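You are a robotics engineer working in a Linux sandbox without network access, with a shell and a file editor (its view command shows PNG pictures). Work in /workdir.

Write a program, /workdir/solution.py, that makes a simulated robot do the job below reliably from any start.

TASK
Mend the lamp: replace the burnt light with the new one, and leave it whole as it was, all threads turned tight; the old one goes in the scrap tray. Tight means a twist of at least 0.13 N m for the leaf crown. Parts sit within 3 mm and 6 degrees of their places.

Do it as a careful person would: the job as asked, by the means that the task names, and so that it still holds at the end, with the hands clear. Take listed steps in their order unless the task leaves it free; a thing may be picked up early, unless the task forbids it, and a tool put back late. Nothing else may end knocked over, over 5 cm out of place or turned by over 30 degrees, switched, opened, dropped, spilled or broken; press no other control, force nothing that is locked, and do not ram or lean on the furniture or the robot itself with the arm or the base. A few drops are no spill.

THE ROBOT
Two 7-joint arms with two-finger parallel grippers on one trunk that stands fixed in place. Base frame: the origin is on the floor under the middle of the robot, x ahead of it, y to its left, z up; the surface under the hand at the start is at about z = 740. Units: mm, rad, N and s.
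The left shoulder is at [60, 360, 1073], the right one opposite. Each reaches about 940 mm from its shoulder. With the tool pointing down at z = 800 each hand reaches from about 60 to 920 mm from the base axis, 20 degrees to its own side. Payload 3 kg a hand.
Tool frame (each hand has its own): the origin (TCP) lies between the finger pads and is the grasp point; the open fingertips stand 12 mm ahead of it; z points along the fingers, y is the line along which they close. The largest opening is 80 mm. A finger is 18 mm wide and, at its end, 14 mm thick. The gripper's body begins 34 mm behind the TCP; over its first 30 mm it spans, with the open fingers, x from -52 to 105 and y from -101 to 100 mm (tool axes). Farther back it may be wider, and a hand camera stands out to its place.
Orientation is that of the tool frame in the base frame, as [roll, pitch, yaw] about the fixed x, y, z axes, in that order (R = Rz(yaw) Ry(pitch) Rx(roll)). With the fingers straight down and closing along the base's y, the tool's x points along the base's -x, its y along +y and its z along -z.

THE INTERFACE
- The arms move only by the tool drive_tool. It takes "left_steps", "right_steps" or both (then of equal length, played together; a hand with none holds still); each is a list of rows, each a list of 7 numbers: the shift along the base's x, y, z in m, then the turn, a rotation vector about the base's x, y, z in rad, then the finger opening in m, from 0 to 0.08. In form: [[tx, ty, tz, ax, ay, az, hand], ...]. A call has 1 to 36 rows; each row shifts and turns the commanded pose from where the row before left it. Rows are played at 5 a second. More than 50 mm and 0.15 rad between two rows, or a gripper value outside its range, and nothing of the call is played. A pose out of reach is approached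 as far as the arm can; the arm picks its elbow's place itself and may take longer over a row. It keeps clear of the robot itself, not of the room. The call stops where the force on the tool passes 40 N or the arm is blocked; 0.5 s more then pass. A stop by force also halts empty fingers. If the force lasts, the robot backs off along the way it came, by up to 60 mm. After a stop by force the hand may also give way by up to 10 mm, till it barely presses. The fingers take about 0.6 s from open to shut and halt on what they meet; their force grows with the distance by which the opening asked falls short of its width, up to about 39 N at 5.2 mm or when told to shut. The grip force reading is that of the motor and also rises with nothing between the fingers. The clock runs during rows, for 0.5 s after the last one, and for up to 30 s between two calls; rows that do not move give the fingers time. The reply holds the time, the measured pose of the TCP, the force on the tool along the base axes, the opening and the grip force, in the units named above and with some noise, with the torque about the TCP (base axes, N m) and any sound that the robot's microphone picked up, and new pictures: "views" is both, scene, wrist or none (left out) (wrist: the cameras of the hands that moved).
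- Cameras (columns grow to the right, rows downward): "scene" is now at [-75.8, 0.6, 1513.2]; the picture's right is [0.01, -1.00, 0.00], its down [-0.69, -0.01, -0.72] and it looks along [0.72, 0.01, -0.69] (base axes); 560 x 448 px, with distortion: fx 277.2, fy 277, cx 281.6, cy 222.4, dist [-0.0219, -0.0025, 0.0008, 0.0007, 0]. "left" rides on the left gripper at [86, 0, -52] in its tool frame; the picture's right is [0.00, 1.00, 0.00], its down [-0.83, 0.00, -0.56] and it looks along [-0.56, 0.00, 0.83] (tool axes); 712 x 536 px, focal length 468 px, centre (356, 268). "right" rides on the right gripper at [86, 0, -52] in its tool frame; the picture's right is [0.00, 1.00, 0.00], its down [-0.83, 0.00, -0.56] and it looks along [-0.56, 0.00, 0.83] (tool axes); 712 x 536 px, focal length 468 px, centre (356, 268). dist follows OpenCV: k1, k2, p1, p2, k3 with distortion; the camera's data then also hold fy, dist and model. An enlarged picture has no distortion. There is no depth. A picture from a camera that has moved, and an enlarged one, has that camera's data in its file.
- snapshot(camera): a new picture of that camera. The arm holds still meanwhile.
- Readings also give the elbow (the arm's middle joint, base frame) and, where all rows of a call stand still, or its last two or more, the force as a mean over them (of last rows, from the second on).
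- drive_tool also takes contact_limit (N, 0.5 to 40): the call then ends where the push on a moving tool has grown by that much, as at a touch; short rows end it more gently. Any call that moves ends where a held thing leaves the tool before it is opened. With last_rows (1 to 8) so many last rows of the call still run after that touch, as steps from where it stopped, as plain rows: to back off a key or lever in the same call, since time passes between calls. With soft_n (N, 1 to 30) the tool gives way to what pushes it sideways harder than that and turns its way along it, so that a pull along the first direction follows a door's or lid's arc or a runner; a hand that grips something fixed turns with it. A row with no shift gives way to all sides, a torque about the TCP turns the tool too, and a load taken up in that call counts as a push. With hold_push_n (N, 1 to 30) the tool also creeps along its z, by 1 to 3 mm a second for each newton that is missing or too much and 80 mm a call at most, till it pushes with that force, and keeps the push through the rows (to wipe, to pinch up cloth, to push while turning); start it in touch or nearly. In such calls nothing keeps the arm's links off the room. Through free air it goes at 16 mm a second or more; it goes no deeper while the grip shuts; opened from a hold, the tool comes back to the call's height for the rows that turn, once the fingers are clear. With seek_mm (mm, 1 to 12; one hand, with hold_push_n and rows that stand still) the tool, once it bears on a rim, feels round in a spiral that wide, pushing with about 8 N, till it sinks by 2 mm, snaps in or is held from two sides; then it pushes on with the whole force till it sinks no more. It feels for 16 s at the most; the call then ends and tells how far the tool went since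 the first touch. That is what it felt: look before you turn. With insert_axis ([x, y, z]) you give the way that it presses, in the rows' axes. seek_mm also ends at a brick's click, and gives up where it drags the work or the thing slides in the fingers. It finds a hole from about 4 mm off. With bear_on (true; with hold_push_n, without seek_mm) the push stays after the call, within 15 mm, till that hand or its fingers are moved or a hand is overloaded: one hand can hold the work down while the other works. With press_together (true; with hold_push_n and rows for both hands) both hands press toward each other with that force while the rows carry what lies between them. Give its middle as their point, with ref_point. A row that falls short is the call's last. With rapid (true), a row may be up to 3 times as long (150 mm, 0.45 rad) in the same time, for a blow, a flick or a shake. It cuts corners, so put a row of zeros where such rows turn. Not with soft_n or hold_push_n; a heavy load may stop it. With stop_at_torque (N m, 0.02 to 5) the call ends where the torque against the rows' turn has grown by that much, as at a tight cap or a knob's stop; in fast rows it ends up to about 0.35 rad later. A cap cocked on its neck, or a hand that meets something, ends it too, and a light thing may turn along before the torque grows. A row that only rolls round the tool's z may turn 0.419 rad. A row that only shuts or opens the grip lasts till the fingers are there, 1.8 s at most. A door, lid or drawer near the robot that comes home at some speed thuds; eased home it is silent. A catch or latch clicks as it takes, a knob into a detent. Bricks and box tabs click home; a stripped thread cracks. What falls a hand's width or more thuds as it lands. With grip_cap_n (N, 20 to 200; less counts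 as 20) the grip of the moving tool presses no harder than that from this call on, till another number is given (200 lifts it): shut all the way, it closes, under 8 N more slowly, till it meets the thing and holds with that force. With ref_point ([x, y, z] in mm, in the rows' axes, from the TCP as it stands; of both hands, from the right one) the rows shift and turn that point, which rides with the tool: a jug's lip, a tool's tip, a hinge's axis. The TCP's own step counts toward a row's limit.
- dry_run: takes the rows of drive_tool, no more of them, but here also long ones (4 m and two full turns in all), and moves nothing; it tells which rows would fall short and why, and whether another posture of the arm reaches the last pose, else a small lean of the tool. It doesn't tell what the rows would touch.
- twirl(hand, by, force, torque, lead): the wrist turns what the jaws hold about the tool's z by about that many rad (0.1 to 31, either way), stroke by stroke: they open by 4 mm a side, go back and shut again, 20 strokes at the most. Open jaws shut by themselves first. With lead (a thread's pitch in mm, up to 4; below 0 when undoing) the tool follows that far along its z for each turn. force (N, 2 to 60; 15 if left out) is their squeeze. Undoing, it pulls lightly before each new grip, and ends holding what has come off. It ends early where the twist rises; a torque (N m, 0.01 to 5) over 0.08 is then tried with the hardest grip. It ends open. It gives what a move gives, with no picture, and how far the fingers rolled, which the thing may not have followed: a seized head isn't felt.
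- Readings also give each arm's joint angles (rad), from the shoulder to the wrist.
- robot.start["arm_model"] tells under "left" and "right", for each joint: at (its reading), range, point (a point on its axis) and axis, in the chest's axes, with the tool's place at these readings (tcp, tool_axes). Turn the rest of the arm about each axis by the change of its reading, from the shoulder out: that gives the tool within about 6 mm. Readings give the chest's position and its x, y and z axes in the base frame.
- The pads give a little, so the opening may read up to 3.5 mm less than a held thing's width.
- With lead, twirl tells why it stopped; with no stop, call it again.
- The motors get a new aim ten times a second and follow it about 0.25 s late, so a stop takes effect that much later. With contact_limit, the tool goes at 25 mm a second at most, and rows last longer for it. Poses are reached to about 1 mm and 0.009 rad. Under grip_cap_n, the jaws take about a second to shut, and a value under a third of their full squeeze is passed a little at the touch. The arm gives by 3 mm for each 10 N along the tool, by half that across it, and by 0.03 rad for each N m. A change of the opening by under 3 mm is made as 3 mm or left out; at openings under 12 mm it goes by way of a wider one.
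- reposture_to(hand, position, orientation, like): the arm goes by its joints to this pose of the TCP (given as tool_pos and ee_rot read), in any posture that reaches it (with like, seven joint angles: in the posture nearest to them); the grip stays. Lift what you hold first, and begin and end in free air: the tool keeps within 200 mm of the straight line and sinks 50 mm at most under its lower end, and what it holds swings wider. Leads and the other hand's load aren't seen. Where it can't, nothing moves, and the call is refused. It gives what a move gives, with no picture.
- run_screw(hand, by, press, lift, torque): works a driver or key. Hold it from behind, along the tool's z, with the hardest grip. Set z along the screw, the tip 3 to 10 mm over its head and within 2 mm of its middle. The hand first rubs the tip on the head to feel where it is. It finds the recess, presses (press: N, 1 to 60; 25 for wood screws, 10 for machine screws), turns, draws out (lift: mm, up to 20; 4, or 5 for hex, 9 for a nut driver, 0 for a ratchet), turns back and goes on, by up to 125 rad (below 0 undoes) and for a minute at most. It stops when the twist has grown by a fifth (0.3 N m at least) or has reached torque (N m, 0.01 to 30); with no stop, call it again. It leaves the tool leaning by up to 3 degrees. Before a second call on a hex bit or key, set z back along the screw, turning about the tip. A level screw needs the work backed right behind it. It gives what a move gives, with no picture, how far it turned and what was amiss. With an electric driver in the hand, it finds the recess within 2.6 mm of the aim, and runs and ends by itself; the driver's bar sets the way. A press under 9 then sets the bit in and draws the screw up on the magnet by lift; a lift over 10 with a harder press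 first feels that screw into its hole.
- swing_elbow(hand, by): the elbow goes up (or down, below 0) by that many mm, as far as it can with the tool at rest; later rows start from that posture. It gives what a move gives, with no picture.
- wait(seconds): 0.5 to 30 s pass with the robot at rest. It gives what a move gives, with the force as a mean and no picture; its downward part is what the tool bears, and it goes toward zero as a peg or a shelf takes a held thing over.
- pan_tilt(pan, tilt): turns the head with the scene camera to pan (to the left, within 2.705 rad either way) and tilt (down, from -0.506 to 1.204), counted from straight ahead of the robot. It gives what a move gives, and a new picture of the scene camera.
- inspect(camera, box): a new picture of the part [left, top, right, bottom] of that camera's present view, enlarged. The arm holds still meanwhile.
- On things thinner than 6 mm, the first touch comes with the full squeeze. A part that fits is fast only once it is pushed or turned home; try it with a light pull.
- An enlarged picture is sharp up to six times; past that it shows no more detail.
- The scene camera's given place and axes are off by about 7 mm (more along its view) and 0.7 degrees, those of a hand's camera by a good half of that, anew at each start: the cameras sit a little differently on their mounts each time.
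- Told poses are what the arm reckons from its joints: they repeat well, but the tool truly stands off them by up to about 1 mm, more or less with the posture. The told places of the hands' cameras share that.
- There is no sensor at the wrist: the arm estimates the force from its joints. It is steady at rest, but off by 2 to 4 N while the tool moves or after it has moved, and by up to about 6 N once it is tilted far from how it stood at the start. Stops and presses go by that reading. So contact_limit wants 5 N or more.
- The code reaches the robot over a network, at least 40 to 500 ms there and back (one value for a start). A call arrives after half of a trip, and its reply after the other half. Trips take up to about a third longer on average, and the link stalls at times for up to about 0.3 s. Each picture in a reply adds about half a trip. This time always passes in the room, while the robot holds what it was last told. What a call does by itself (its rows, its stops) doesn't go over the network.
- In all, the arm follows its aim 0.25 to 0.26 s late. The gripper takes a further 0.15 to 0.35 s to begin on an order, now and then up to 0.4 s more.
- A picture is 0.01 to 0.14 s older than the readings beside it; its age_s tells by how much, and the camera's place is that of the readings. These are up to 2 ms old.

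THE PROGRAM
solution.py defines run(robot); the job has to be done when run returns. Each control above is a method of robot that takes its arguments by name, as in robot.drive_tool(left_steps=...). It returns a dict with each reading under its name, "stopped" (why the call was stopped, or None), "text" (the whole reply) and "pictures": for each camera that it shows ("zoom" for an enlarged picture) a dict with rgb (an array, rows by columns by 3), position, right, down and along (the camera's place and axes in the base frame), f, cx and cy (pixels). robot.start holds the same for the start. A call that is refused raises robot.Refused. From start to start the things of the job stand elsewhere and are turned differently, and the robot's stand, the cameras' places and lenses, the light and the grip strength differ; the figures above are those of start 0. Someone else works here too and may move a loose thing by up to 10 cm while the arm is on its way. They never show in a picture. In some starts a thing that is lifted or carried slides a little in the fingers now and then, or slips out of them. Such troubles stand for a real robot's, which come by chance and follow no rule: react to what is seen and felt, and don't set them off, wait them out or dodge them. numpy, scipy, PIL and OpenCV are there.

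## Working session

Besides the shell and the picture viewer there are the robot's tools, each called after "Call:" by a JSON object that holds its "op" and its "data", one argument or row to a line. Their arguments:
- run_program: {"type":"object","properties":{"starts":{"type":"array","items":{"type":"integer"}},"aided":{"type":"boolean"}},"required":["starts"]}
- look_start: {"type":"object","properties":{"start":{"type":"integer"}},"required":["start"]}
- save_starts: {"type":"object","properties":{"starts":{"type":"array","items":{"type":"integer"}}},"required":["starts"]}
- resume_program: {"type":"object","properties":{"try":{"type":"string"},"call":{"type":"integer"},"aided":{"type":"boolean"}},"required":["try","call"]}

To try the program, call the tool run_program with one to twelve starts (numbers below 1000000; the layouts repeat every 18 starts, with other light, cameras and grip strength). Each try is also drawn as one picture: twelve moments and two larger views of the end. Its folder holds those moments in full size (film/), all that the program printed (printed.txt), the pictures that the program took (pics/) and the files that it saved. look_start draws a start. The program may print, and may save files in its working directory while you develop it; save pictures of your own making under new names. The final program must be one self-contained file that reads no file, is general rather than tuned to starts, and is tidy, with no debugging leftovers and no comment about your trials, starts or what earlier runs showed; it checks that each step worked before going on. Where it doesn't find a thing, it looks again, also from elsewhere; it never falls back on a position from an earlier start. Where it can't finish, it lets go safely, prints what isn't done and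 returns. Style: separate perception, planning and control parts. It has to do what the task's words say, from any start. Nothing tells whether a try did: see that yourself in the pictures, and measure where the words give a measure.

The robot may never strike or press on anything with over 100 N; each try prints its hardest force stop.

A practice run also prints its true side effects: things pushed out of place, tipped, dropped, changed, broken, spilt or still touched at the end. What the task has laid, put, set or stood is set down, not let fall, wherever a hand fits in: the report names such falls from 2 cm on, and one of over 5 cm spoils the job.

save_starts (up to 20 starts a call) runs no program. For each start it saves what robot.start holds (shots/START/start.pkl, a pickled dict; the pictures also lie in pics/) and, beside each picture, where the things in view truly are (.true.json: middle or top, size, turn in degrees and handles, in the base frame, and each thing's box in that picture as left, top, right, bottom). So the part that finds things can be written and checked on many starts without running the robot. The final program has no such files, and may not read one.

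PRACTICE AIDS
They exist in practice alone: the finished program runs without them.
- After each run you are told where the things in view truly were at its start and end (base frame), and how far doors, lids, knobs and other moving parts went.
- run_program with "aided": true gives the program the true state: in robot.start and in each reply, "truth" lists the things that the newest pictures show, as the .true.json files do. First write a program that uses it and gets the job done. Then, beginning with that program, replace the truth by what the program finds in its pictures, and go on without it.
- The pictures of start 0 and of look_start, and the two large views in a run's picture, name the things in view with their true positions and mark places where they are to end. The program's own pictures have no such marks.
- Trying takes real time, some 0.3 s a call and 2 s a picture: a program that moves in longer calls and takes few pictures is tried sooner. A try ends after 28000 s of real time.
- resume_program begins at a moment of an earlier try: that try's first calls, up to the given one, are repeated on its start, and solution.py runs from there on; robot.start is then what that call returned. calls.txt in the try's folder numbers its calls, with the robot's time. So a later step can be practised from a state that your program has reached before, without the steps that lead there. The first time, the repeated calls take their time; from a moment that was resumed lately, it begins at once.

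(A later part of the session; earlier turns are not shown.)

```bash
cd /workdir && cat src/p4_find.py src/p6_arm.py
```

```text
def looks_right(part, fit, views):
    """Whether the edges and the colours in the pictures bear a fitted part out."""
    for view in views:
        patch = view.patch(part, fit.pose)
        for other, pose in view.known.items():
            if other is not part and view.depth(pose.at(other.height / 2)) < view.depth(fit.pose.at(part.height / 2)) - 20:
                patch &= ~view.patch(other, pose)
        if patch.sum() < 100 or has_tint(view.rgb[patch] * view.balance, part.tint).mean() < 0.35:
            return False
    return fit.agreement > (0.27 if part in (SHADE, CROWN) else 0.36)


def find_again(part, pose, views, reach=10):
    """The part's pose if it still rests about where and as it was thought to, else None."""
    level = np.sin(pose.tilt) < 0.05
    fit = best_fit(part, [pose], disc(reach, 0.8), views, leeway((5, 5, 0.3 if level else 1), [0.004 if level else 0.1] * 3))
    return fit.pose if looks_right(part, fit, views) else None


def shows_through(part, pose, view):
    """How much the picture bears out edges of known things that a part in that pose would hide."""
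    others = {other: where for other, where in view.known.items() if other is not part}
    bare, covered = (sum(edge_match(other, where, [view.knowing(known)])[0][0] for other, where in others.items())
                     for known in (others, others | {part: pose}))
    return bare - covered


def find_on_rod(part, rod, view):
    """The pose of a part that sits at any height on the rod or hangs askew on its tip, or None."""
    hollow, upright = part in (DIFFUSER, SHADE), standing(rod.place, part.seat)
    rises = np.arange(0, ROD_TOP - part.seat + 1)[:, None, None] * UP
    shifts = disc(4.3 if hollow else 2.2, 0.7) + rises
    fit = best_fit(part, [upright], shifts.reshape(-1, 3), [view], leeway((2, 2, 2), (0.005, 0.005, 0)))
    if fit.agreement < 0.55:
        guesses = [upright.turned(tilt, upright.place) for tilt in disc(0.56, 0.135)]
        shifts = disc(12, 2) + rises[-round(part.height) - 3::2]
        askew = best_fit(part, guesses, shifts.reshape(-1, 3), [view], leeway((3, 3, 3), (0.08, 0.08, 0)), 4)
        fit = askew if askew.agreement > max(fit.agreement + 0.1, 0.55) else fit
    return fit.pose if looks_right(part, fit, [view]) and fit.support > shows_through(part, fit.pose, view) else None


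def light_is_covered(rod, view):
    """Whether the diffuser is seen down on the foot, rather than the light inside it."""
    diffuser, light = (best_fit(part, [rod], disc(2.2, 0.7), [view], leeway((0.5, 0.5, 0.2))) for part in (DIFFUSER, NEW_LIGHT))
    return diffuser.support > max(light.support, 17)


def pose_in_hand(part, pose, tool, view, resting):
    """The pose of a held part, or None if it isn't there.

    One picture tells little of depth, so the plainest story that fits it is taken: a part that still rests has
    at most been pushed sideways, and a lifted one has stayed put, or else has slid down and turned between the pads.
    """
    across = unit(np.cross(tool.turn[:, 1], UP))
    play = partial(leeway, axes=np.stack([across, tool.turn[:, 1], UP], 1))
    views = [view, view.silhouette(part, smoothing=21)] if part is SHADE else [view]
    turned = [pose.turned(angle * tool.turn[:, 1], tool.place) for angle in np.linspace(-0.48, 0.48, 17)]
    put = play((1, 0.3, 0.1), (0.002,) * 3) if resting else play((0.1, 0.3, 0.7), (0.003, 0.006, 0.003))
    stories = [(1.0, [pose], np.zeros((1, 3)), put),
               (1.8 if resting else 1.1, turned, np.arange(-14, 8, 0.5)[:, None] * UP, play((0.2, 0.5, 3), (0.01, 0.04, 0.01))),
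               (1.8 if resting else 1.5, turned, disc(14, 1.0, across, UP), play((3, 1, 3), (0.01, 0.05, 0.01)))]
    fits = [(best_fit(part, guesses, shifts, views, give, min(len(guesses), 4)), doubt) for doubt, guesses, shifts, give in stories]
    fit, _ = max(fits, key=lambda entry: entry[0].support / entry[1] - 10 * entry[1])
    return fit.pose if looks_right(part, fit, [view]) else None


def upside_down(part, pose):
    return pose.turned(np.pi * pose.turn[:, 0], pose.at(part.height / 2))


def diodes_on_top(pose, views):
    """The pose of the new light, turned over if need be, so that the face with the eight diodes is its top."""
    sides = [(face, view) for face in (pose, upside_down(NEW_LIGHT, pose)) for view in views]
    face, view = max(sides, key=lambda side: side[0].axis @ unit(side[1].position - side[0].place))
    angles = np.linspace(0, 2 * np.pi, 64, endpoint=False)
    blue = view.colours(view.project(face.outward(LED_RING * heading(angles[None]) + NEW_LIGHT.height * UP)))[0, :, 2]
    return face if abs(blue @ np.exp(8j * angles)) > 0.035 * blue.sum() else upside_down(NEW_LIGHT, face)


def peaks(grid, strength, least, apart, most):
    """The grid's points at which the strength peaks, the strongest first."""
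    strength = strength.copy()
    for _ in range(most):
        if strength.max() < least:
            return
        spot = grid[np.unravel_index(strength.argmax(), strength.shape)]
        strength[np.linalg.norm((grid - spot)[..., :2], axis=-1) < apart] = 0
        yield spot


def tipped(part, spot, tilt, ways):
    """The poses of a part that is tipped by that angle, to so many sides, and bears on the floor under its middle."""
    poses = [Pose(spot).turned(tilt * heading(way), spot + part.height / 2 * UP) for way in np.arange(ways) * 2 * np.pi / ways]
    return [pose.shifted((spot[2] - pose.outward(part.skin)[:, 2].min()) * UP) for pose in poses]


def fits_near(part, spot, views):
    """Fits of a part that stands, lies or leans on something near a spot; the plainer the pose, the more it counts."""
    shifts = disc(18, np.clip(min(view.depth(spot) for view in views) / 150, 1.3, 2.5))
    fits = [best_fit(part, tipped(part, spot, tilt, 1), shifts, views, leeway((5, 5, 1)), 1) for tilt in (0, np.pi)]
    fits.append(best_fit(part, tipped(part, spot, np.pi / 2, 32), shifts, views, leeway((5, 5, 2), (0.1, 0.1, 0.2)), 4))
    fits[-1].support *= 0.93
    if 0.25 < max(fit.agreement for fit in fits) < 0.75:
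        guesses = [pose for rise, tilt in itertools.product((0, CLEAT.height), (0.3, 0.65, 1.1, 2.0, 2.5, 2.85))
                   for pose in tipped(part, spot + rise * UP, tilt, round(16 * np.sin(tilt)))]
        fits.append(best_fit(part, guesses, disc(18, 2.0), views, leeway((5, 5, 3), (0.15, 0.15, 0.2)), 5))
        fits[-1].support *= 0.85
    return fits


def find_part(part, views, floor, others, grounds, least):
    """The pose of a part that rests in any way on the floor, with at least that agreement, or None.

    The floor is a 4 mm grid of points, with the likeliest place in its middle.
    Others and grounds list known things with their poses: those that it isn't on, and those that it may be on.
    """
    views = [view.above_fingers() for view in views]
    masks = [view.silhouette(part, others) for view in views]
    for view, (shape, pose) in itertools.product(views + masks, [*others, *grounds]):
        view.overlook(shape, pose)
    middles = floor + min(part.height / 2, part.radius) * UP
    tinted = np.mean([np.where(mask.inside(mask.project(middles)), sample(mask.rgb, mask.project(middles))[..., 0], 0)
                      for mask in masks], 0)
    strength, firm = cv2.GaussianBlur(tinted, (0, 0), part.radius / 7), np.isfinite(floor[..., 2])
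    strength[len(floor) // 2, len(floor) // 2] *= 2
    fits = [fit for spot in peaks(floor, strength * firm, 28, 28, 8 // len(views)) for fit in fits_near(part, spot, views + masks)
            if fit.agreement > least and looks_right(part, fit, views)
            and np.hypot(*(floor[firm] - fit.pose.at(part.height / 2)).T[:2]).min() < 4]
    if not fits:
        return None
    pose = max(fits, key=lambda fit: fit.support).pose
    return diodes_on_top(pose, views) if part is NEW_LIGHT else pose


def spot_lamp(view):
    """Roughly where the whole lamp stands, or None: green over amber over a pale foot, with mat around it."""
    grid = level_grid((350, -500), (1000, 700), 4, 0.0)
    signs = [(CROWN.tint, [(0, 0, z) for z in (856, 866, 876)]),
             (SHADE.tint, [(0, y, z) for y in (-14, 14) for z in (785, 805, 825)]),
             (FOOT.tint, [(x, y, FOOT_TOP) for x in (-35, 0, 35) for y in (-40, 40)]),
             (MAT_TINT, [100 * heading(way) + TABLE_Z * UP for way in np.linspace(1.5, 4.8, 8)])]
    strength = np.prod([np.mean([view.shows(grid + point, tint) for point in points], 0) for tint, points in signs], 0)
    return next(peaks(grid + TABLE_Z * UP, cv2.GaussianBlur(strength, (0, 0), 1.0), 0.15, 1, 1), None)


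def fit_block(block, guesses, reach, views):
    """The pose of the foot or the tray, within reach of one of the guesses, or None."""
    views = [view.above_fingers() for view in views]
    fit = best_fit(block, guesses, disc(reach, 1.5), views, leeway((5, 5, 0.05), (0, 0, 0.05)), tries=3)
    inner = fit.pose.outward(block.edges()[0] * [0.85, 0.85, 1])[None]
    tinted = max(view.shows(inner, block.tint).mean() for view in views)
    return fit.pose if fit.agreement > 0.42 and tinted > 0.3 else None


def find_foot(spot, views):
    return fit_block(FOOT, [standing(spot, TABLE_Z, yaw) for yaw in np.linspace(-0.75, 0.8, 24)], 55, views)


def sight_foot(foot, view):
    """The pose of the foot if it still stands about there, centred under the rod's tip where that shows, else None."""
    foot = fit_block(FOOT, [foot], 6, [view])
    if foot is None:
        return None
    rod = best_fit(ROD, [standing(foot.place, FOOT_TOP)], disc(3, 0.4), [view], leeway((3, 3, 0.05)))
    return foot.shifted((rod.pose.place - foot.place) * [1, 1, 0]) if rod.agreement > 0.55 else foot


def find_tray(view):
    grid = level_grid((350, -600), (1000, 700), 5, TABLE_Z + TRAY.height / 2)
    for spot in peaks(grid, cv2.GaussianBlur(view.shows(grid, TRAY.tint).astype(float), (0, 0), 6), 0.4, 90, 3):
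        pose = fit_block(TRAY, [standing(spot, TABLE_Z, yaw) for yaw in np.linspace(0, np.pi, 40, endpoint=False)], 24, [view])
        if pose is not None:
            return pose
    return None


def bare_mat(view, grid):
    """Where on the grid a view shows the bare mat: the largest stretch of its tint."""
    tinted = view.with_picture(cv2.blur(view.rgb, (3, 3))).shows(grid, MAT_TINT).astype(np.uint8)
    regions = cv2.connectedComponents(cv2.erode(tinted, np.ones((3, 3))), connectivity=4)[1]
    largest = regions == np.bincount(regions.ravel(), minlength=2)[1:].argmax() + 1
    return cv2.dilate(largest.astype(np.uint8), np.ones((3, 3))) > 0


# ======================================================================================
# Control
# ======================================================================================

TOUCH = 6.0             # the growth in force that counts as a touch
HOLD_DOWN = 24.0        # how hard the foot is held down against the pull on the light
HARDEST_PUSH = 31.0     # the most that a push fit is pushed or pulled
TIGHT_TORQUE = 0.35     # N m; well over what is needed, as the arm feels a twist only roughly


class Setback(Exception):
    """A step didn't work out, but may if it is tried again."""


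class NoWay(Setback):
    """A hand can't get to where it is wanted."""


def first(options, complaint):
    for option in options:
        if option is not None:
            return option
    raise Setback(complaint)


class Link:
    """The robot's calls, with the newest readings and all that was heard."""

    def __init__(self, robot):
        self.robot, self.readings, self.heard = robot, dict(robot.start), ""

    def call(self, control, **arguments):
        try:
            reply = getattr(self.robot, control)(**arguments)
        except self.robot.Refused as refusal:
            raise Setback(f"{control} was refused: {refusal}") from refusal
        self.readings.update(reply)
        self.heard += "".join(line for line in reply["text"].splitlines() if line.startswith("heard"))
        return reply

    def last_heard(self, sound):
        """Whether, of the pop and the snap of a light in its seat, this one was heard last."""
        return self.heard.rfind(sound) == max(self.heard.rfind("pop"), self.heard.rfind("snap"), 0)


class Arm:
    """One arm with its hand and camera: what it was last told, and what it holds."""

    def __init__(self, link, side):
        self.link, self.side, self.reach = link, side, Reach(side)
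        self.aim, self.opening = self.tool, 80.0
        self.load = None            # the part that it holds, with its pose in the tool's frame
        self.lost = None            # the part that has slipped out of it, and where
        self.misses = []            # the grips that it has tried since the last one that held
        self.first_picture = link.readings["pictures"][side]
        self.mount = self.balance = None

    def reading(self, name):
        return np.array(self.link.readings[f"{self.side}_{name}"], float)

    @property
    def tool(self):
        return Pose(self.reading("tool_pos"), Rotation.from_euler("xyz", self.reading("ee_rot")).as_matrix())

    @property
    def gap(self):
        return round(float(self.reading("finger_gap")))

    @property
    def lift_force(self):
        return self.reading("wrist_force")[2]

    @property
    def posture(self):
        turn, (forearm_roll, bend, hand_roll) = self.aim.turn, self.reading("joint angles")[4:]
        about = self.reach.radial(self.aim.place) + self.reach.sign * (np.pi + hand_roll + forearm_roll * np.cos(bend))
        return posture_at(self.aim.place, about + wrapped(np.arctan2(turn[0, 1], -turn[1, 1]) - about),
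                          np.arctan2(turn[2, 0], -turn[2, 2]))

    @property
    def twisted(self):
        """Whether the shoulder or the wrist has flipped over, so that a joint will soon be at its end."""
        joints = self.reading("joint angles")
        return abs(joints[2]) > 1.8 or abs(joints[4]) > 2.3 and joints[5] < -0.25

    @property
    def held_pose(self):
        return self.tool @ self.load[1]

    def holds(self, part):
        return self.load is not None and self.load[0] is part

    def rows(self, poses):
        """The robot's rows for some poses; in whole tenths of a millimetre, so that no rounding adds up."""
        return {f"{self.side}_steps": [
            [*((end.place.round(1) - start.place.round(1)) / 1000).tolist(), *Rotation.from_matrix(end.turn @ start.turn.T).as_rotvec().tolist(),
             float(self.opening) / 1000] for start, end in itertools.pairwise([self.aim, *poses])]}

    def can_follow(self, path):
        poses = [tool_pose(posture) for posture in path[::-(len(path) // 36 + 1)][::-1]]
        return "fall short" not in self.link.call("dry_run", **self.rows(poses))["text"]

    def drive(self, poses, **limits):
        """Play one row for each pose; whether it got through without a touch."""
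        for start in range(0, len(poses), 36):
            batch = poses[start:start + 36]
            reply = self.link.call("drive_tool", **self.rows(batch), **limits)
            touched = "as much as was asked" in (reply["stopped"] or "")
            halted = not touched and (reply["stopped"] or "out of reach" in reply["text"])
            self.aim = self.tool if halted else nearest_on_path([self.aim, *batch], self.tool.place) if touched else batch[-1]
            if self.load is not None and (self.gap < 8 or "left the tool" in reply["text"]):
                self.lost, self.load = (self.load[0], self.tool.place), None
                raise Setback(f"the {self.lost[0].name} slipped out of the hand")
            if halted:
                raise Setback(reply["stopped"] or f"the {self.side} arm fell short")
            if touched:
                return False
        return True

    def follow(self, path):
        """Go along a path through free air, and make sure to have arrived."""
        poses = [tool_pose(posture) for posture in path]
        self.drive(poses + poses[-1:])
        if np.linalg.norm(self.tool.place - self.aim.place) > 2:
            self.aim = self.tool
            self.move(path[-1])
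        if np.linalg.norm(self.tool.place - self.aim.place) > 5:
            self.aim = self.tool
            raise Setback(f"the {self.side} hand didn't get where it was sent")

    def move(self, posture, step=15.0, **limits):
        return self.drive([tool_pose(on_way) for on_way in path_through([self.posture, posture], step)], **limits)

    def untwist(self):
        """From free air, go by the joints to the arm's plainest posture."""
        turned = np.clip(self.reach.turned(self.posture), 0.5, 4.2)
        posture = self.reach.neutral(self.posture, turned, 0)
        like = [-self.reach.sign * self.reach.radial(posture), 0, 0, 2.2, 0, 0.95, turned - np.pi]
        reply = self.link.call("reposture_to", hand=self.side, position=posture[:3].tolist(), like=np.array(like).tolist(),
                               orientation=Rotation.from_matrix(tool_pose(posture).turn).as_euler("xyz").tolist())
        self.aim = self.tool if reply["stopped"] else tool_pose(posture)
        self.follow([self.posture])

    def feel(self, z, step=2.0, limit=TOUCH):
        """Go straight up or down to a height; whether something stopped the hand on the way."""
        while True:
            before = self.tool.place[2]
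            if self.move(at_height(self.posture, z), step, contact_limit=limit):
                return abs(self.tool.place[2] - z) > 2.5
            if abs(self.tool.place[2] - before) < 1:
                return True

    def ease(self):
        """Stop pushing up or down."""
        self.move(at_height(self.posture, self.tool.place[2]), 3)

    def strain(self, step, force, until):
        """Push up or down by steps, till the force has grown by that much or the sound is heard; whether it was."""
        start, height = self.lift_force, self.tool.place[2]
        for _ in range(25):
            if self.link.last_heard(until) or abs(self.lift_force - start) > force or abs(self.tool.place[2] - height) > 4:
                break
            self.drive([self.aim.shifted(step * UP)] * 3)
        return self.link.last_heard(until)

    def bear_down(self, force):
        """Press on what the hand touches, and keep pressing."""
        self.drive([self.aim] * 15, hold_push_n=force, bear_on=True, insert_axis=[0, 0, -1])

    def rise_off(self):
        """Come up till the hand is clear of what it pressed on."""
        clear = self.tool.place[2] + 6
        for _ in range(10):
            if self.tool.place[2] < clear:
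                self.drive([self.aim.shifted(6 * UP)] * 2)
        self.aim = Pose(self.tool.place, self.aim.turn)

    def centre(self, posture):
        """Bring the hand over a place more closely than one move does."""
        for _ in range(3):
            miss = (posture[:3] - self.tool.place) * [1, 1, 0]
            if np.linalg.norm(miss) > 0.6:
                self.drive([self.aim.shifted(0.6 * miss)] * 2)

    def set_opening(self, opening):
        if opening != self.opening:
            self.opening = opening
            self.drive([self.aim])

    def screw(self, rod, angle, **limits):
        """Turn about the rod: shut, along the thread; open, on the level."""
        path = screw_path(self.posture, rod, angle, THREAD_PITCH * (self.opening == 0))
        return self.drive([tool_pose(posture) for posture in path], **limits)

    def tug(self):
        """Whether what the hand holds comes up under a light pull."""
        before = at_height(self.posture, self.tool.place[2])
        self.drive([tool_pose(moved(before, 4 * UP))] * 3)
        if self.tool.place[2] > before[2] + 2.2:
            return True
        self.move(before)
        return False

    def tighten(self):
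        """Turn the crown on by one short stroke, ending open; whether the twist rose to the tight one."""
        start = self.posture
        reply = self.link.call("twirl", hand=self.side, by=3.2, force=30, lead=THREAD_PITCH, torque=TIGHT_TORQUE)
        self.aim, self.opening = self.tool, min(self.gap, 80)
        self.move(posture_at((*start[:2], self.aim.place[2]), self.posture[3], 0))
        return "rose to the torque" in reply["text"]

    def picture(self):
        return self.link.call("snapshot", camera=self.side)["pictures"][self.side]
```

```bash
cd /workdir && sed -n 1,270p src/p7_job.py
```

```text
class Job:
    """The job, in steps that can each be tried again from wherever a setback left off."""

    def __init__(self, robot):
        self.link, self.world = Link(robot), World()
        self.worker, self.helper = (Arm(self.link, side) for side in ("left", "right"))
        self.fast = {BURNT_LIGHT, CROWN}        # the parts that can't just be lifted off
        self.fallen = set()                     # the parts that fell, and haven't been taken up since
        self.reserved = []                      # postures that no part may be parked in the way of
        self.pulls = itertools.count()          # each pull on the burnt light is tried from another side

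    def steps(self):
        return [("look the table over", self.survey),
                *((f"take off the {part.name}", partial(self.take_off, part)) for part in STACK[::-1]),
                ("put the burnt light in the scrap tray", self.scrap),
                ("fit the new light", self.fit_light),
                *((f"put on the {part.name}", partial(self.put_on, part)) for part in STACK[:-1]),
                ("screw the leaf crown tight", self.screw_on),
                ("see that the burnt light is still in the tray", self.scrap)]

    def insist(self, step, tries=10):
        """Try a step till it works."""
        for tried in range(1, tries + 1):
            try:
                if tried > 1:
                    self.recover()
                for part in list(self.world.missing):
                    self.locate(part)
                return step()
            except Setback as setback:
                print(f"setback: {setback}")
                if tried == tries:
                    raise

    def recover(self):
        """Note what was lost, let go of what is fast, and take the empty hands up out of harm's way."""
        for arm in (self.helper, self.worker):
            if arm.lost is not None:
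                self.world.lose(*arm.lost)
                self.fallen.add(arm.lost[0])
                arm.lost = None
            if any(map(arm.holds, self.fast)):
                self.release(arm)
            if arm.load is None and arm.tool.place[2] < CLEAR_Z - 5:
                arm.set_opening(max(arm.opening, min(arm.gap + 30, 80)))
                with suppress(Setback):
                    arm.feel(CLEAR_Z, 5, 2 * TOUCH)

    def withdraw(self):
        """Set down what is still held, and take both hands away."""
        for arm in sorted((self.worker, self.helper), key=lambda arm: arm.tool.place[2]):
            for action in (self.park, self.let_go, self.go_home):
                with suppress(Setback):
                    self.recover()
                with suppress(Setback):
                    action(arm)

    # ---------------------------------------------------------------- getting about and looking

    def other(self, arm):
        return self.helper if arm is self.worker else self.worker

    def way_to(self, arm, goal, *onward):
        """A free path to a posture, and straight on through more, that the arm can follow; None if there is none."""
        other = self.other(arm)
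        cloud = np.concatenate([self.world.cloud(), other.tool.outward(hand_skin(other.gap))])
        paths = itertools.islice(routes(arm.reach, arm.posture, goal, arm.gap, cloud, arm.load), 20)
        return next(filter(arm.can_follow, (path + (path_through([goal, *onward], 15) if onward else []) for path in paths)), None)

    def travel(self, arm, goal):
        """Go to a posture by a free way, untwisting the arm if its joints hinder it."""
        path = self.way_to(arm, goal)
        if path is not None:
            arm.follow(path)
        if path is None or arm.twisted:
            self.untwist(arm)
            path = self.way_to(arm, goal)
            if path is None:
                raise NoWay(f"the {arm.side} hand finds no free way")
            arm.follow(path)

    def untwist(self, arm):
        goals = [arm.reach.neutral(arm.posture, arm.reach.turned(arm.posture), lean) for lean in (LOOKING_DOWN, 0)]
        path = next(filter(None, (self.way_to(arm, goal) for goal in goals)), None)
        if path is None:
            arm.feel(max(FREE_Z, arm.posture[2]), 5, 2 * TOUCH)
        else:
            arm.follow(path)
        arm.untwist()

    def go_home(self, arm):
        if np.linalg.norm(arm.posture - arm.reach.home) > 10:
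            self.travel(arm, arm.reach.home)

    def engage(self, arm):
        """Give an arm the table to itself, and have its camera calibrated."""
        self.go_home(self.other(arm))
        if arm.mount is None:
            self.calibrate(arm, arm.reach.shoulder + 680 * heading(arm.reach.radial(self.world.foot.place)))

    def calibrate(self, arm, place):
        """Calibrate a hand's camera over the mat around a place; the views that this took."""
        pictures = [arm.first_picture]
        for posture in calibration_postures(arm.reach, place):
            self.travel(arm, posture)
            pictures.append(arm.picture())
        arm.balance = white_balance(pictures)
        arm.mount = first([calibrate_mount(pictures, arm.tool, arm.balance)], f"the {arm.side} camera couldn't be calibrated")
        return [View(picture, arm.mount, arm.balance) for picture in pictures]

    def look(self, arm):
        view = View(arm.picture(), arm.mount, arm.balance)
        view.known = self.world.parts | ({} if arm.load is None else {arm.load[0]: arm.held_pose})
        return view

    def look_in_hand(self, arm, resting=False):
        """See how the held part sits in the fingers now; the view that showed it."""
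        part, view = arm.load[0], self.look(arm)
        pose = pose_in_hand(part, arm.held_pose, arm.tool, view, resting)
        if pose is not None:
            arm.load, view.known[part] = (part, arm.tool.inverse() @ pose), pose
        return view

    def views_of(self, place, height, asides=(0.0,)):
        """Views of a place from above, by the first arm that gets there; none if neither does."""
        busy = [arm for arm in (self.worker, self.helper) if arm.load is not None]
        for arm in busy or (self.worker, self.helper):
            views = []
            for aside in asides:
                for posture in itertools.islice(lookouts(arm.reach, place, height, aside, self.world.cloud()), 1):
                    self.engage(arm)
                    with suppress(NoWay):
                        self.travel(arm, posture)
                        views.append(self.look(arm))
            if views:
                return views
        return []

    def look_at_lamp(self, part):
        """Note just where the rod stands; the pose of the part if it sits on it, else None."""
        view = first(self.views_of(self.world.rod.at(50), 180, [0.3 * self.worker.reach.sign]), "no hand gets over the lamp")
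        self.world.foot = first([sight_foot(self.world.foot, view)], "the lamp's foot isn't in its place")
        return find_on_rod(part, self.world.rod, view)

    def seek(self, part, place):
        """The pose of a part if a wide look around a place shows it and two close ones bear that out, else None."""
        world = self.world
        find = partial(find_part, part, others=[*world.parts.items(), *world.cleats(), (ROD, world.rod)],
                       grounds=[(FOOT, world.foot), (TRAY, world.tray)])
        views = self.views_of(place, 320)
        pose = find(views, world.floor(place, 260), least=0.4) if views else None
        if pose is None:
            return None
        place = standing(pose.at(part.height / 2), TABLE_Z).place
        views = self.views_of(place, 190, [-0.35, 0.35])
        least = 0.47 if world.room_at(place) > 30 else 0.66     # what borders the mat may pass for a part
        return find(views, world.floor(place, 45), least=least) if views else None

    def locate(self, part):
        """Find a missing part: on the rod, around where it was lost, or anywhere on the mat."""
        near, pose = self.world.missing[part], None
        if near[2] > FOOT_TOP and FOOT.covers(self.world.foot.inward(near), 20):
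            pose = self.look_at_lamp(part)
        if pose is None:
            pose = first((self.seek(part, place) for place in search_places(self.world, near)), f"the {part.name} isn't to be seen")
        self.world.put(part, pose)

    def locate_tray(self):
        """Note where the tray is now; the views that showed it."""
        for place in search_places(self.world, self.world.tray.place):
            views = self.views_of(place, 280)
            for tray in filter(None, map(find_tray, views)):
                self.world.move_tray(tray)
                return views
        raise Setback("the scrap tray isn't to be seen")

    def scene_views(self):
        """Views from the head: ahead, and then to the sides and farther off."""
        for pan, tilt in ((0.0, 0.8), (0.5, 0.8), (-0.5, 0.8), (0.0, 0.5)):
            picture = self.link.call("pan_tilt", pan=pan, tilt=tilt)["pictures"]["scene"]
            yield View(picture, balance=white_balance([picture]))

    # ---------------------------------------------------------------- taking and leaving parts

    def close_in(self, arm, part, grip):
        """Bring the open hand around a part, seeing on the way that it is still there."""
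        self.engage(arm)
        arm.set_opening(opening_for(part))
        self.travel(arm, hovering(grip, self.world))
        before = self.world.parts[part]
        shift = (self.confirm(part, [self.look(arm)]).place - before.place) * [1, 1, 0] * (not self.world.seated(part))
        if np.linalg.norm(shift) > 4:
            raise Setback(f"the {part.name} has moved")
        grip = moved(grip, shift)
        arm.move(hovering(grip, self.world))
        if arm.feel(grip[2], 5):
            self.world.lose(part)
            raise Setback(f"the hand met something on its way to the {part.name}")
        arm.centre(grip)

    def confirm(self, part, views):
        """See that a part is about where it was thought to be; its pose."""
        pose = find_again(part, self.world.parts[part], views)
        if pose is None:
            self.world.lose(part)
            raise Setback(f"the {part.name} isn't where it was")
        self.world.put(part, pose)
        return pose

    def grasp(self, arm, part):
        in_hand = arm.tool.inverse() @ self.world.parts[part]
        arm.set_opening(0)
        if not 0.7 < arm.gap / (2 * part.radius) < 1.1:
            self.world.lose(part)
            raise Setback(f"the fingers didn't shut on the {part.name}")
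        del self.world.parts[part]
        self.fallen.discard(part)
        arm.load = part, between_pads(in_hand)

    def best_grip(self, part, arms):
        """The arm and the posture to take a part by, preferring the earlier arms; None twice if there is no way."""
        cloud, pose = self.world.cloud(), self.world.parts[part]
        options = [(cost + 8 * rank, rank, arm, grip) for rank, arm in enumerate(arms)
                   for cost, grip in itertools.islice(grips(arm.reach, part, pose, cloud, arm.misses), 1)]
        return min(options)[2:] if options else (None, None)

    def needs_retaking(self, part):
        """Whether a part fell to where it is, and can be taken up and set down properly."""
        return part in self.fallen and self.best_grip(part, (self.worker, self.helper))[0] is not None

    def pick(self, part, arms):
        """Have the part in the hand of the first of these arms that can take it, not yet lifted; that arm."""
        for arm in (self.worker, self.helper):
            if arm.holds(part):
                return arm
            self.park(arm, self.worker)
        for other in self.world.above(part):
            self.take_off(other)
        if part in self.fast:
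            self.unscrew() if part is CROWN else self.pull_light()
            return self.worker
        arm, grip = self.best_grip(part, arms)
        if arm is None:
            self.world.lose(part)
            raise Setback(f"no hand gets at the {part.name}")
        arm.misses.append(grip)
        self.close_in(arm, part, grip)
        self.grasp(arm, part)
        arm.misses.clear()
        self.look_in_hand(arm, resting=True)
        return arm

    def unscrew(self):
        """Turn the crown stroke by stroke, till it comes up."""
        arm, world = self.worker, self.world
        self.close_in(arm, CROWN, on_crown(arm.reach, world.rod, world.parts[CROWN], 0))
        for _ in range(12):
            self.grasp(arm, CROWN)
            arm.screw(world.rod, STROKE)
            if arm.tug():
                self.fast.remove(CROWN)
                return
            self.release(arm)
            arm.screw(world.rod, -STROKE)
        raise Setback("the leaf crown doesn't come off")

    def pull_light(self):
        """Pull the burnt light out of its seat while the other hand holds the foot down."""
```

```bash
cd /workdir && sed -n 270,510p src/p7_job.py
```

```text
        """Pull the burnt light out of its seat while the other hand holds the foot down."""
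        worker, helper = self.worker, self.helper
        pairs = itertools.cycle(pull_postures(worker.reach, helper.reach, self.world))
        pull, _ = first(itertools.islice(pairs, next(self.pulls), None), "the hands don't both get at the lamp")
        self.close_in(worker, BURNT_LIGHT, pull)
        self.grasp(worker, BURNT_LIGHT)
        try:
            ways = (self.way_to(helper, backed_off(press), moved(press, 8 * UP)) for _, press in press_postures(helper.reach, pull, self.world))
            helper.follow(first(ways, "the helping hand doesn't get at the foot"))
            if not helper.feel(helper.posture[2] - 16):
                raise Setback("the helping hand didn't meet the foot")
            with suppress(Setback):     # the jolt of the light coming free may stop an arm
                helper.bear_down(HOLD_DOWN)
                worker.strain(1.5, HARDEST_PUSH, until="pop")
            if not (worker.tug() or self.link.last_heard("pop")):
                raise Setback("the burnt light didn't come out")
            self.fast.remove(BURNT_LIGHT)
        finally:
            if BURNT_LIGHT in self.fast and worker.load is not None:
                worker.move(pull, 3)
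                self.release(worker)
            if helper.tool.place[2] < FOOT_TOP + 35:
                with suppress(Setback):
                    helper.rise_off()
                helper.move(backed_off(helper.posture))
            self.go_home(helper)

    def lift(self, arm):
        """Raise the held part clear of what it stands on or in."""
        self.engage(arm)
        part, world, pose = arm.load[0], self.world, arm.held_pose
        if not world.on_rod(pose):
            lowest = pose.outward(part.skin)[:, 2].min()
            arm.move(moved(arm.posture, max(TABLE_Z + 45 - lowest, 0) * UP), 8)
        elif pose.place[2] < ROD_TOP + 8:
            low, high = (threading(*arm.load, arm.posture[3], world.rod, z)
                         for z in (pose.place[2] + max(part.radius * np.sin(pose.tilt), 1), ROD_TOP + 13))
            arm.move(low, 3)
            stuck = arm.feel(high[2], 5, 1.5 * TOUCH)
            view = self.look_in_hand(arm)
            dragged = part is SHADE and world.seated(DIFFUSER) and not light_is_covered(world.rod, view)
            if stuck or dragged or sight_foot(world.foot, view) is None:
                arm.feel(low[2] - 1, 4)
                self.release(arm)
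                arm.feel(CLEAR_Z, 5, 2 * TOUCH)
                for each in (DIFFUSER, SHADE) if dragged else (part,):
                    world.put(each, self.look_at_lamp(each) or standing(world.rod.place, resting_height(each)))
                self.fast |= {part} & {BURNT_LIGHT, CROWN}
                raise Setback(f"the {part.name} took something along")

    def carry(self, arm, spots):
        """Bring the held part over one of the spots; the view from there."""
        self.lift(arm)
        self.travel(arm, moved(self.placement(arm, spots), 40 * UP))
        return self.look_in_hand(arm)

    def placement(self, arm, spots):
        return first(placements(arm.reach, *arm.load, spots, self.world.cloud()),
                     f"there is no room to set the {arm.load[0].name} down")

    def set_down(self, arm, spots):
        """Lower the held part till it bears on a spot, let go and see that it stays."""
        part, posture = arm.load[0], self.placement(arm, spots)
        self.travel(arm, moved(posture, 14 * UP))
        if not arm.feel(posture[2] - 13) or arm.tool.place[2] > posture[2] + 10:
            self.world.shun(arm.held_pose.place)
            raise Setback(f"the {part.name} didn't come to rest where it should")
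        self.release(arm)
        arm.move(hovering(arm.posture, self.world), 8)
        self.confirm(part, [self.look(arm)])

    def release(self, arm):
        part = arm.load[0]
        arm.ease()
        self.world.settle(part, arm.held_pose)
        arm.load = None
        arm.set_opening(opening_for(part))

    def let_go(self, arm):
        """Set what an arm holds on whatever is under it."""
        if arm.load is not None:
            arm.feel(TABLE_Z + hand_depth(arm.posture[4]), 4)
            self.release(arm)

    def park(self, arm, *takers):
        """Set what an arm holds on the mat, in reach of the arms that are to take it."""
        if arm.load is not None:
            reaches = [taker.reach for taker in (arm, *takers)]
            spots = parking_spots(self.world, arm.load[0], reaches, arm.tool.place, self.reserved)
            self.carry(arm, spots)
            self.set_down(arm, spots)

    def fetch(self, part):
        """Have the worker hold a part so that it can go down the rod, gripping anew as needed; the azimuth for that."""
        for _ in range(4):
            arm = self.pick(part, (self.worker, self.helper))
            if arm is self.worker:
                for azimuth in threading_azimuths(arm.reach, *arm.load, self.world):
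                    return azimuth
            self.park(arm, self.worker)
        raise Setback(f"the {part.name} can't be held the right way up")

    def thread(self, part):
        """Bring a part down the rod till it rests on what is under it, and keep hold of it."""
        arm, world, azimuth = self.worker, self.world, self.fetch(part)
        if world.on_rod(arm.held_pose) and arm.held_pose.tilt < 0.1:
            azimuth = arm.posture[3]
        else:
            self.lift(arm)
            self.travel(arm, threading(*arm.load, azimuth, world.rod, ROD_TOP + 14))
            if sight_foot(world.foot, self.look_in_hand(arm)) is None:
                self.look_at_lamp(part)
                self.travel(arm, threading(*arm.load, azimuth, world.rod, ROD_TOP + 14))
        height = min(arm.held_pose.place[2] + 3, ROD_TOP + 6)
        for nudge in NUDGES:
            first(threading_azimuths(arm.reach, *arm.load, world), f"the {part.name} has slid too far in the fingers")
            posture = moved(threading(*arm.load, azimuth, world.rod, height), nudge)
            arm.move(posture, 3)
            arm.feel(posture[2] - height + resting_height(part) - 6, 3)
            if arm.held_pose.place[2] > resting_height(part) + 2.5:
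                self.look_in_hand(arm)
            if arm.held_pose.place[2] <= resting_height(part) + 2.5:
                return
            height = arm.held_pose.place[2] + 3
            arm.move(at_height(arm.posture, arm.tool.place[2] + 3), 3)
        self.park(arm)
        self.look_at_lamp(part)
        raise Setback(f"the {part.name} doesn't go down the rod")

    def check_seat(self, part):
        """Take the open hand off a part on the rod, and see that it sits where it belongs."""
        self.worker.feel(CLEAR_Z, 5, 2 * TOUCH)
        self.world.lose(part)
        self.world.put(part, first([self.look_at_lamp(part)], f"the {part.name} isn't on the rod"))
        if not self.world.seated(part):
            raise Setback(f"the {part.name} sits too high")

    # ---------------------------------------------------------------- the steps

    def survey(self):
        world = self.world
        for arm in (self.helper, self.worker):
            self.go_home(arm)
        scenes, views = itertools.tee(self.scene_views())
        spot = first(map(spot_lamp, views), "the lamp isn't to be seen")
        self.worker, self.helper = sorted((self.worker, self.helper), key=lambda arm: arm.reach.distance(spot))
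        views = self.calibrate(self.worker, spot)
        foot = first([find_foot(spot, views[-2:])], "the lamp's foot isn't to be seen")
        views = [next(scenes), *(view.above_fingers() for view in views)]
        world.tray = first(map(find_tray, itertools.chain(views[::-1], scenes)), "the scrap tray isn't to be seen")
        world.foot = foot
        world.map_table(np.any([bare_mat(view, world.grid) for view in views], 0))
        world.parts = {BURNT_LIGHT: world.rod}
        pair = first(pull_postures(self.worker.reach, self.helper.reach, world), "the hands don't both get at the lamp")
        self.reserved = list(zip((self.worker.reach, self.helper.reach), pair))
        world.parts |= {part: standing(foot.place, part.seat) for part in STACK}
        world.missing[NEW_LIGHT] = foot.place + 60 * unit(world.tray.place - foot.place)

    def take_off(self, part):
        self.park(self.pick(part, (self.worker, self.helper)), self.worker)

    def scrap(self):
        """Have the burnt light lie in the tray, and see that it does."""
        world, arms = self.world, (self.worker, self.helper)
        if not world.in_tray(BURNT_LIGHT) or self.needs_retaking(BURNT_LIGHT):
            arm = self.pick(BURNT_LIGHT, arms)
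            self.lift(arm)
            if next(placements(arm.reach, *arm.load, tray_spots(world.tray), world.cloud()), None) is None:
                self.park(arm, *arms)
                arm = self.pick(BURNT_LIGHT, sorted(arms, key=lambda arm: arm.reach.distance(world.tray.place)))
            if fit_block(TRAY, [world.tray], 8, [self.carry(arm, tray_spots(world.tray))]) is None:
                self.locate_tray()
                self.carry(arm, tray_spots(world.tray))
            self.set_down(arm, tray_spots(world.tray))
        self.confirm(BURNT_LIGHT, self.locate_tray())
        if not world.in_tray(BURNT_LIGHT):
            raise Setback("the burnt light isn't in the tray")

    def fit_light(self):
        if not self.link.last_heard("snap"):
            self.thread(NEW_LIGHT)
            self.worker.strain(-1.5, HARDEST_PUSH, until="snap")
        if self.worker.holds(NEW_LIGHT):
            self.release(self.worker)
        self.check_seat(NEW_LIGHT)
        if not self.link.last_heard("snap"):
            raise Setback("the new light didn't snap in")

    def put_on(self, part):
        if not self.world.seated(part) or self.needs_retaking(part):
            self.thread(part)
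            self.release(self.worker)
            self.check_seat(part)

    def screw_on(self):
        """Start the crown on its thread with the grip that brought it, then turn it on till it is tight twice in a row."""
        arm, world = self.worker, self.world
        if CROWN in self.fast or world.seated(CROWN):
            self.close_in(arm, CROWN, on_crown(arm.reach, world.rod, world.parts[CROWN], STROKE))
        else:
            self.thread(CROWN)
        self.fast.add(CROWN)
        if arm.holds(CROWN):
            arm.screw(world.rod, -STROKE)
            self.release(arm)
        stops = []
        while stops[-2:] != [True, True]:
            if len(stops) == 14:
                self.fast.remove(CROWN)
                world.lose(CROWN)
                raise Setback("the leaf crown doesn't get tight")
            start = on_crown(arm.reach, world.rod, world.parts[CROWN], STROKE - 0.4)
            arm.move(posture_at((*start[:2], max(arm.tool.place[2], start[2] - THREAD_LENGTH)), arm.posture[3], 0))
            arm.screw(world.rod, start[3] - arm.posture[3])
            stops.append(arm.tighten())
        self.check_seat(CROWN)
        if stops.count(False) < 5 and world.parts[CROWN].place[2] > CROWN.seat + 2.5:
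            self.unscrew()
            raise Setback("the leaf crown didn't run down its thread")


def run(robot):
    job = Job(robot)
    steps = job.steps()
    try:
        while steps:
            job.insist(steps[0][1])
            steps.pop(0)
    except Setback:
        print("not done:", "; ".join(name for name, _ in steps))
    else:
        print("done: the lamp is mended")
    finally:
        job.withdraw()
```

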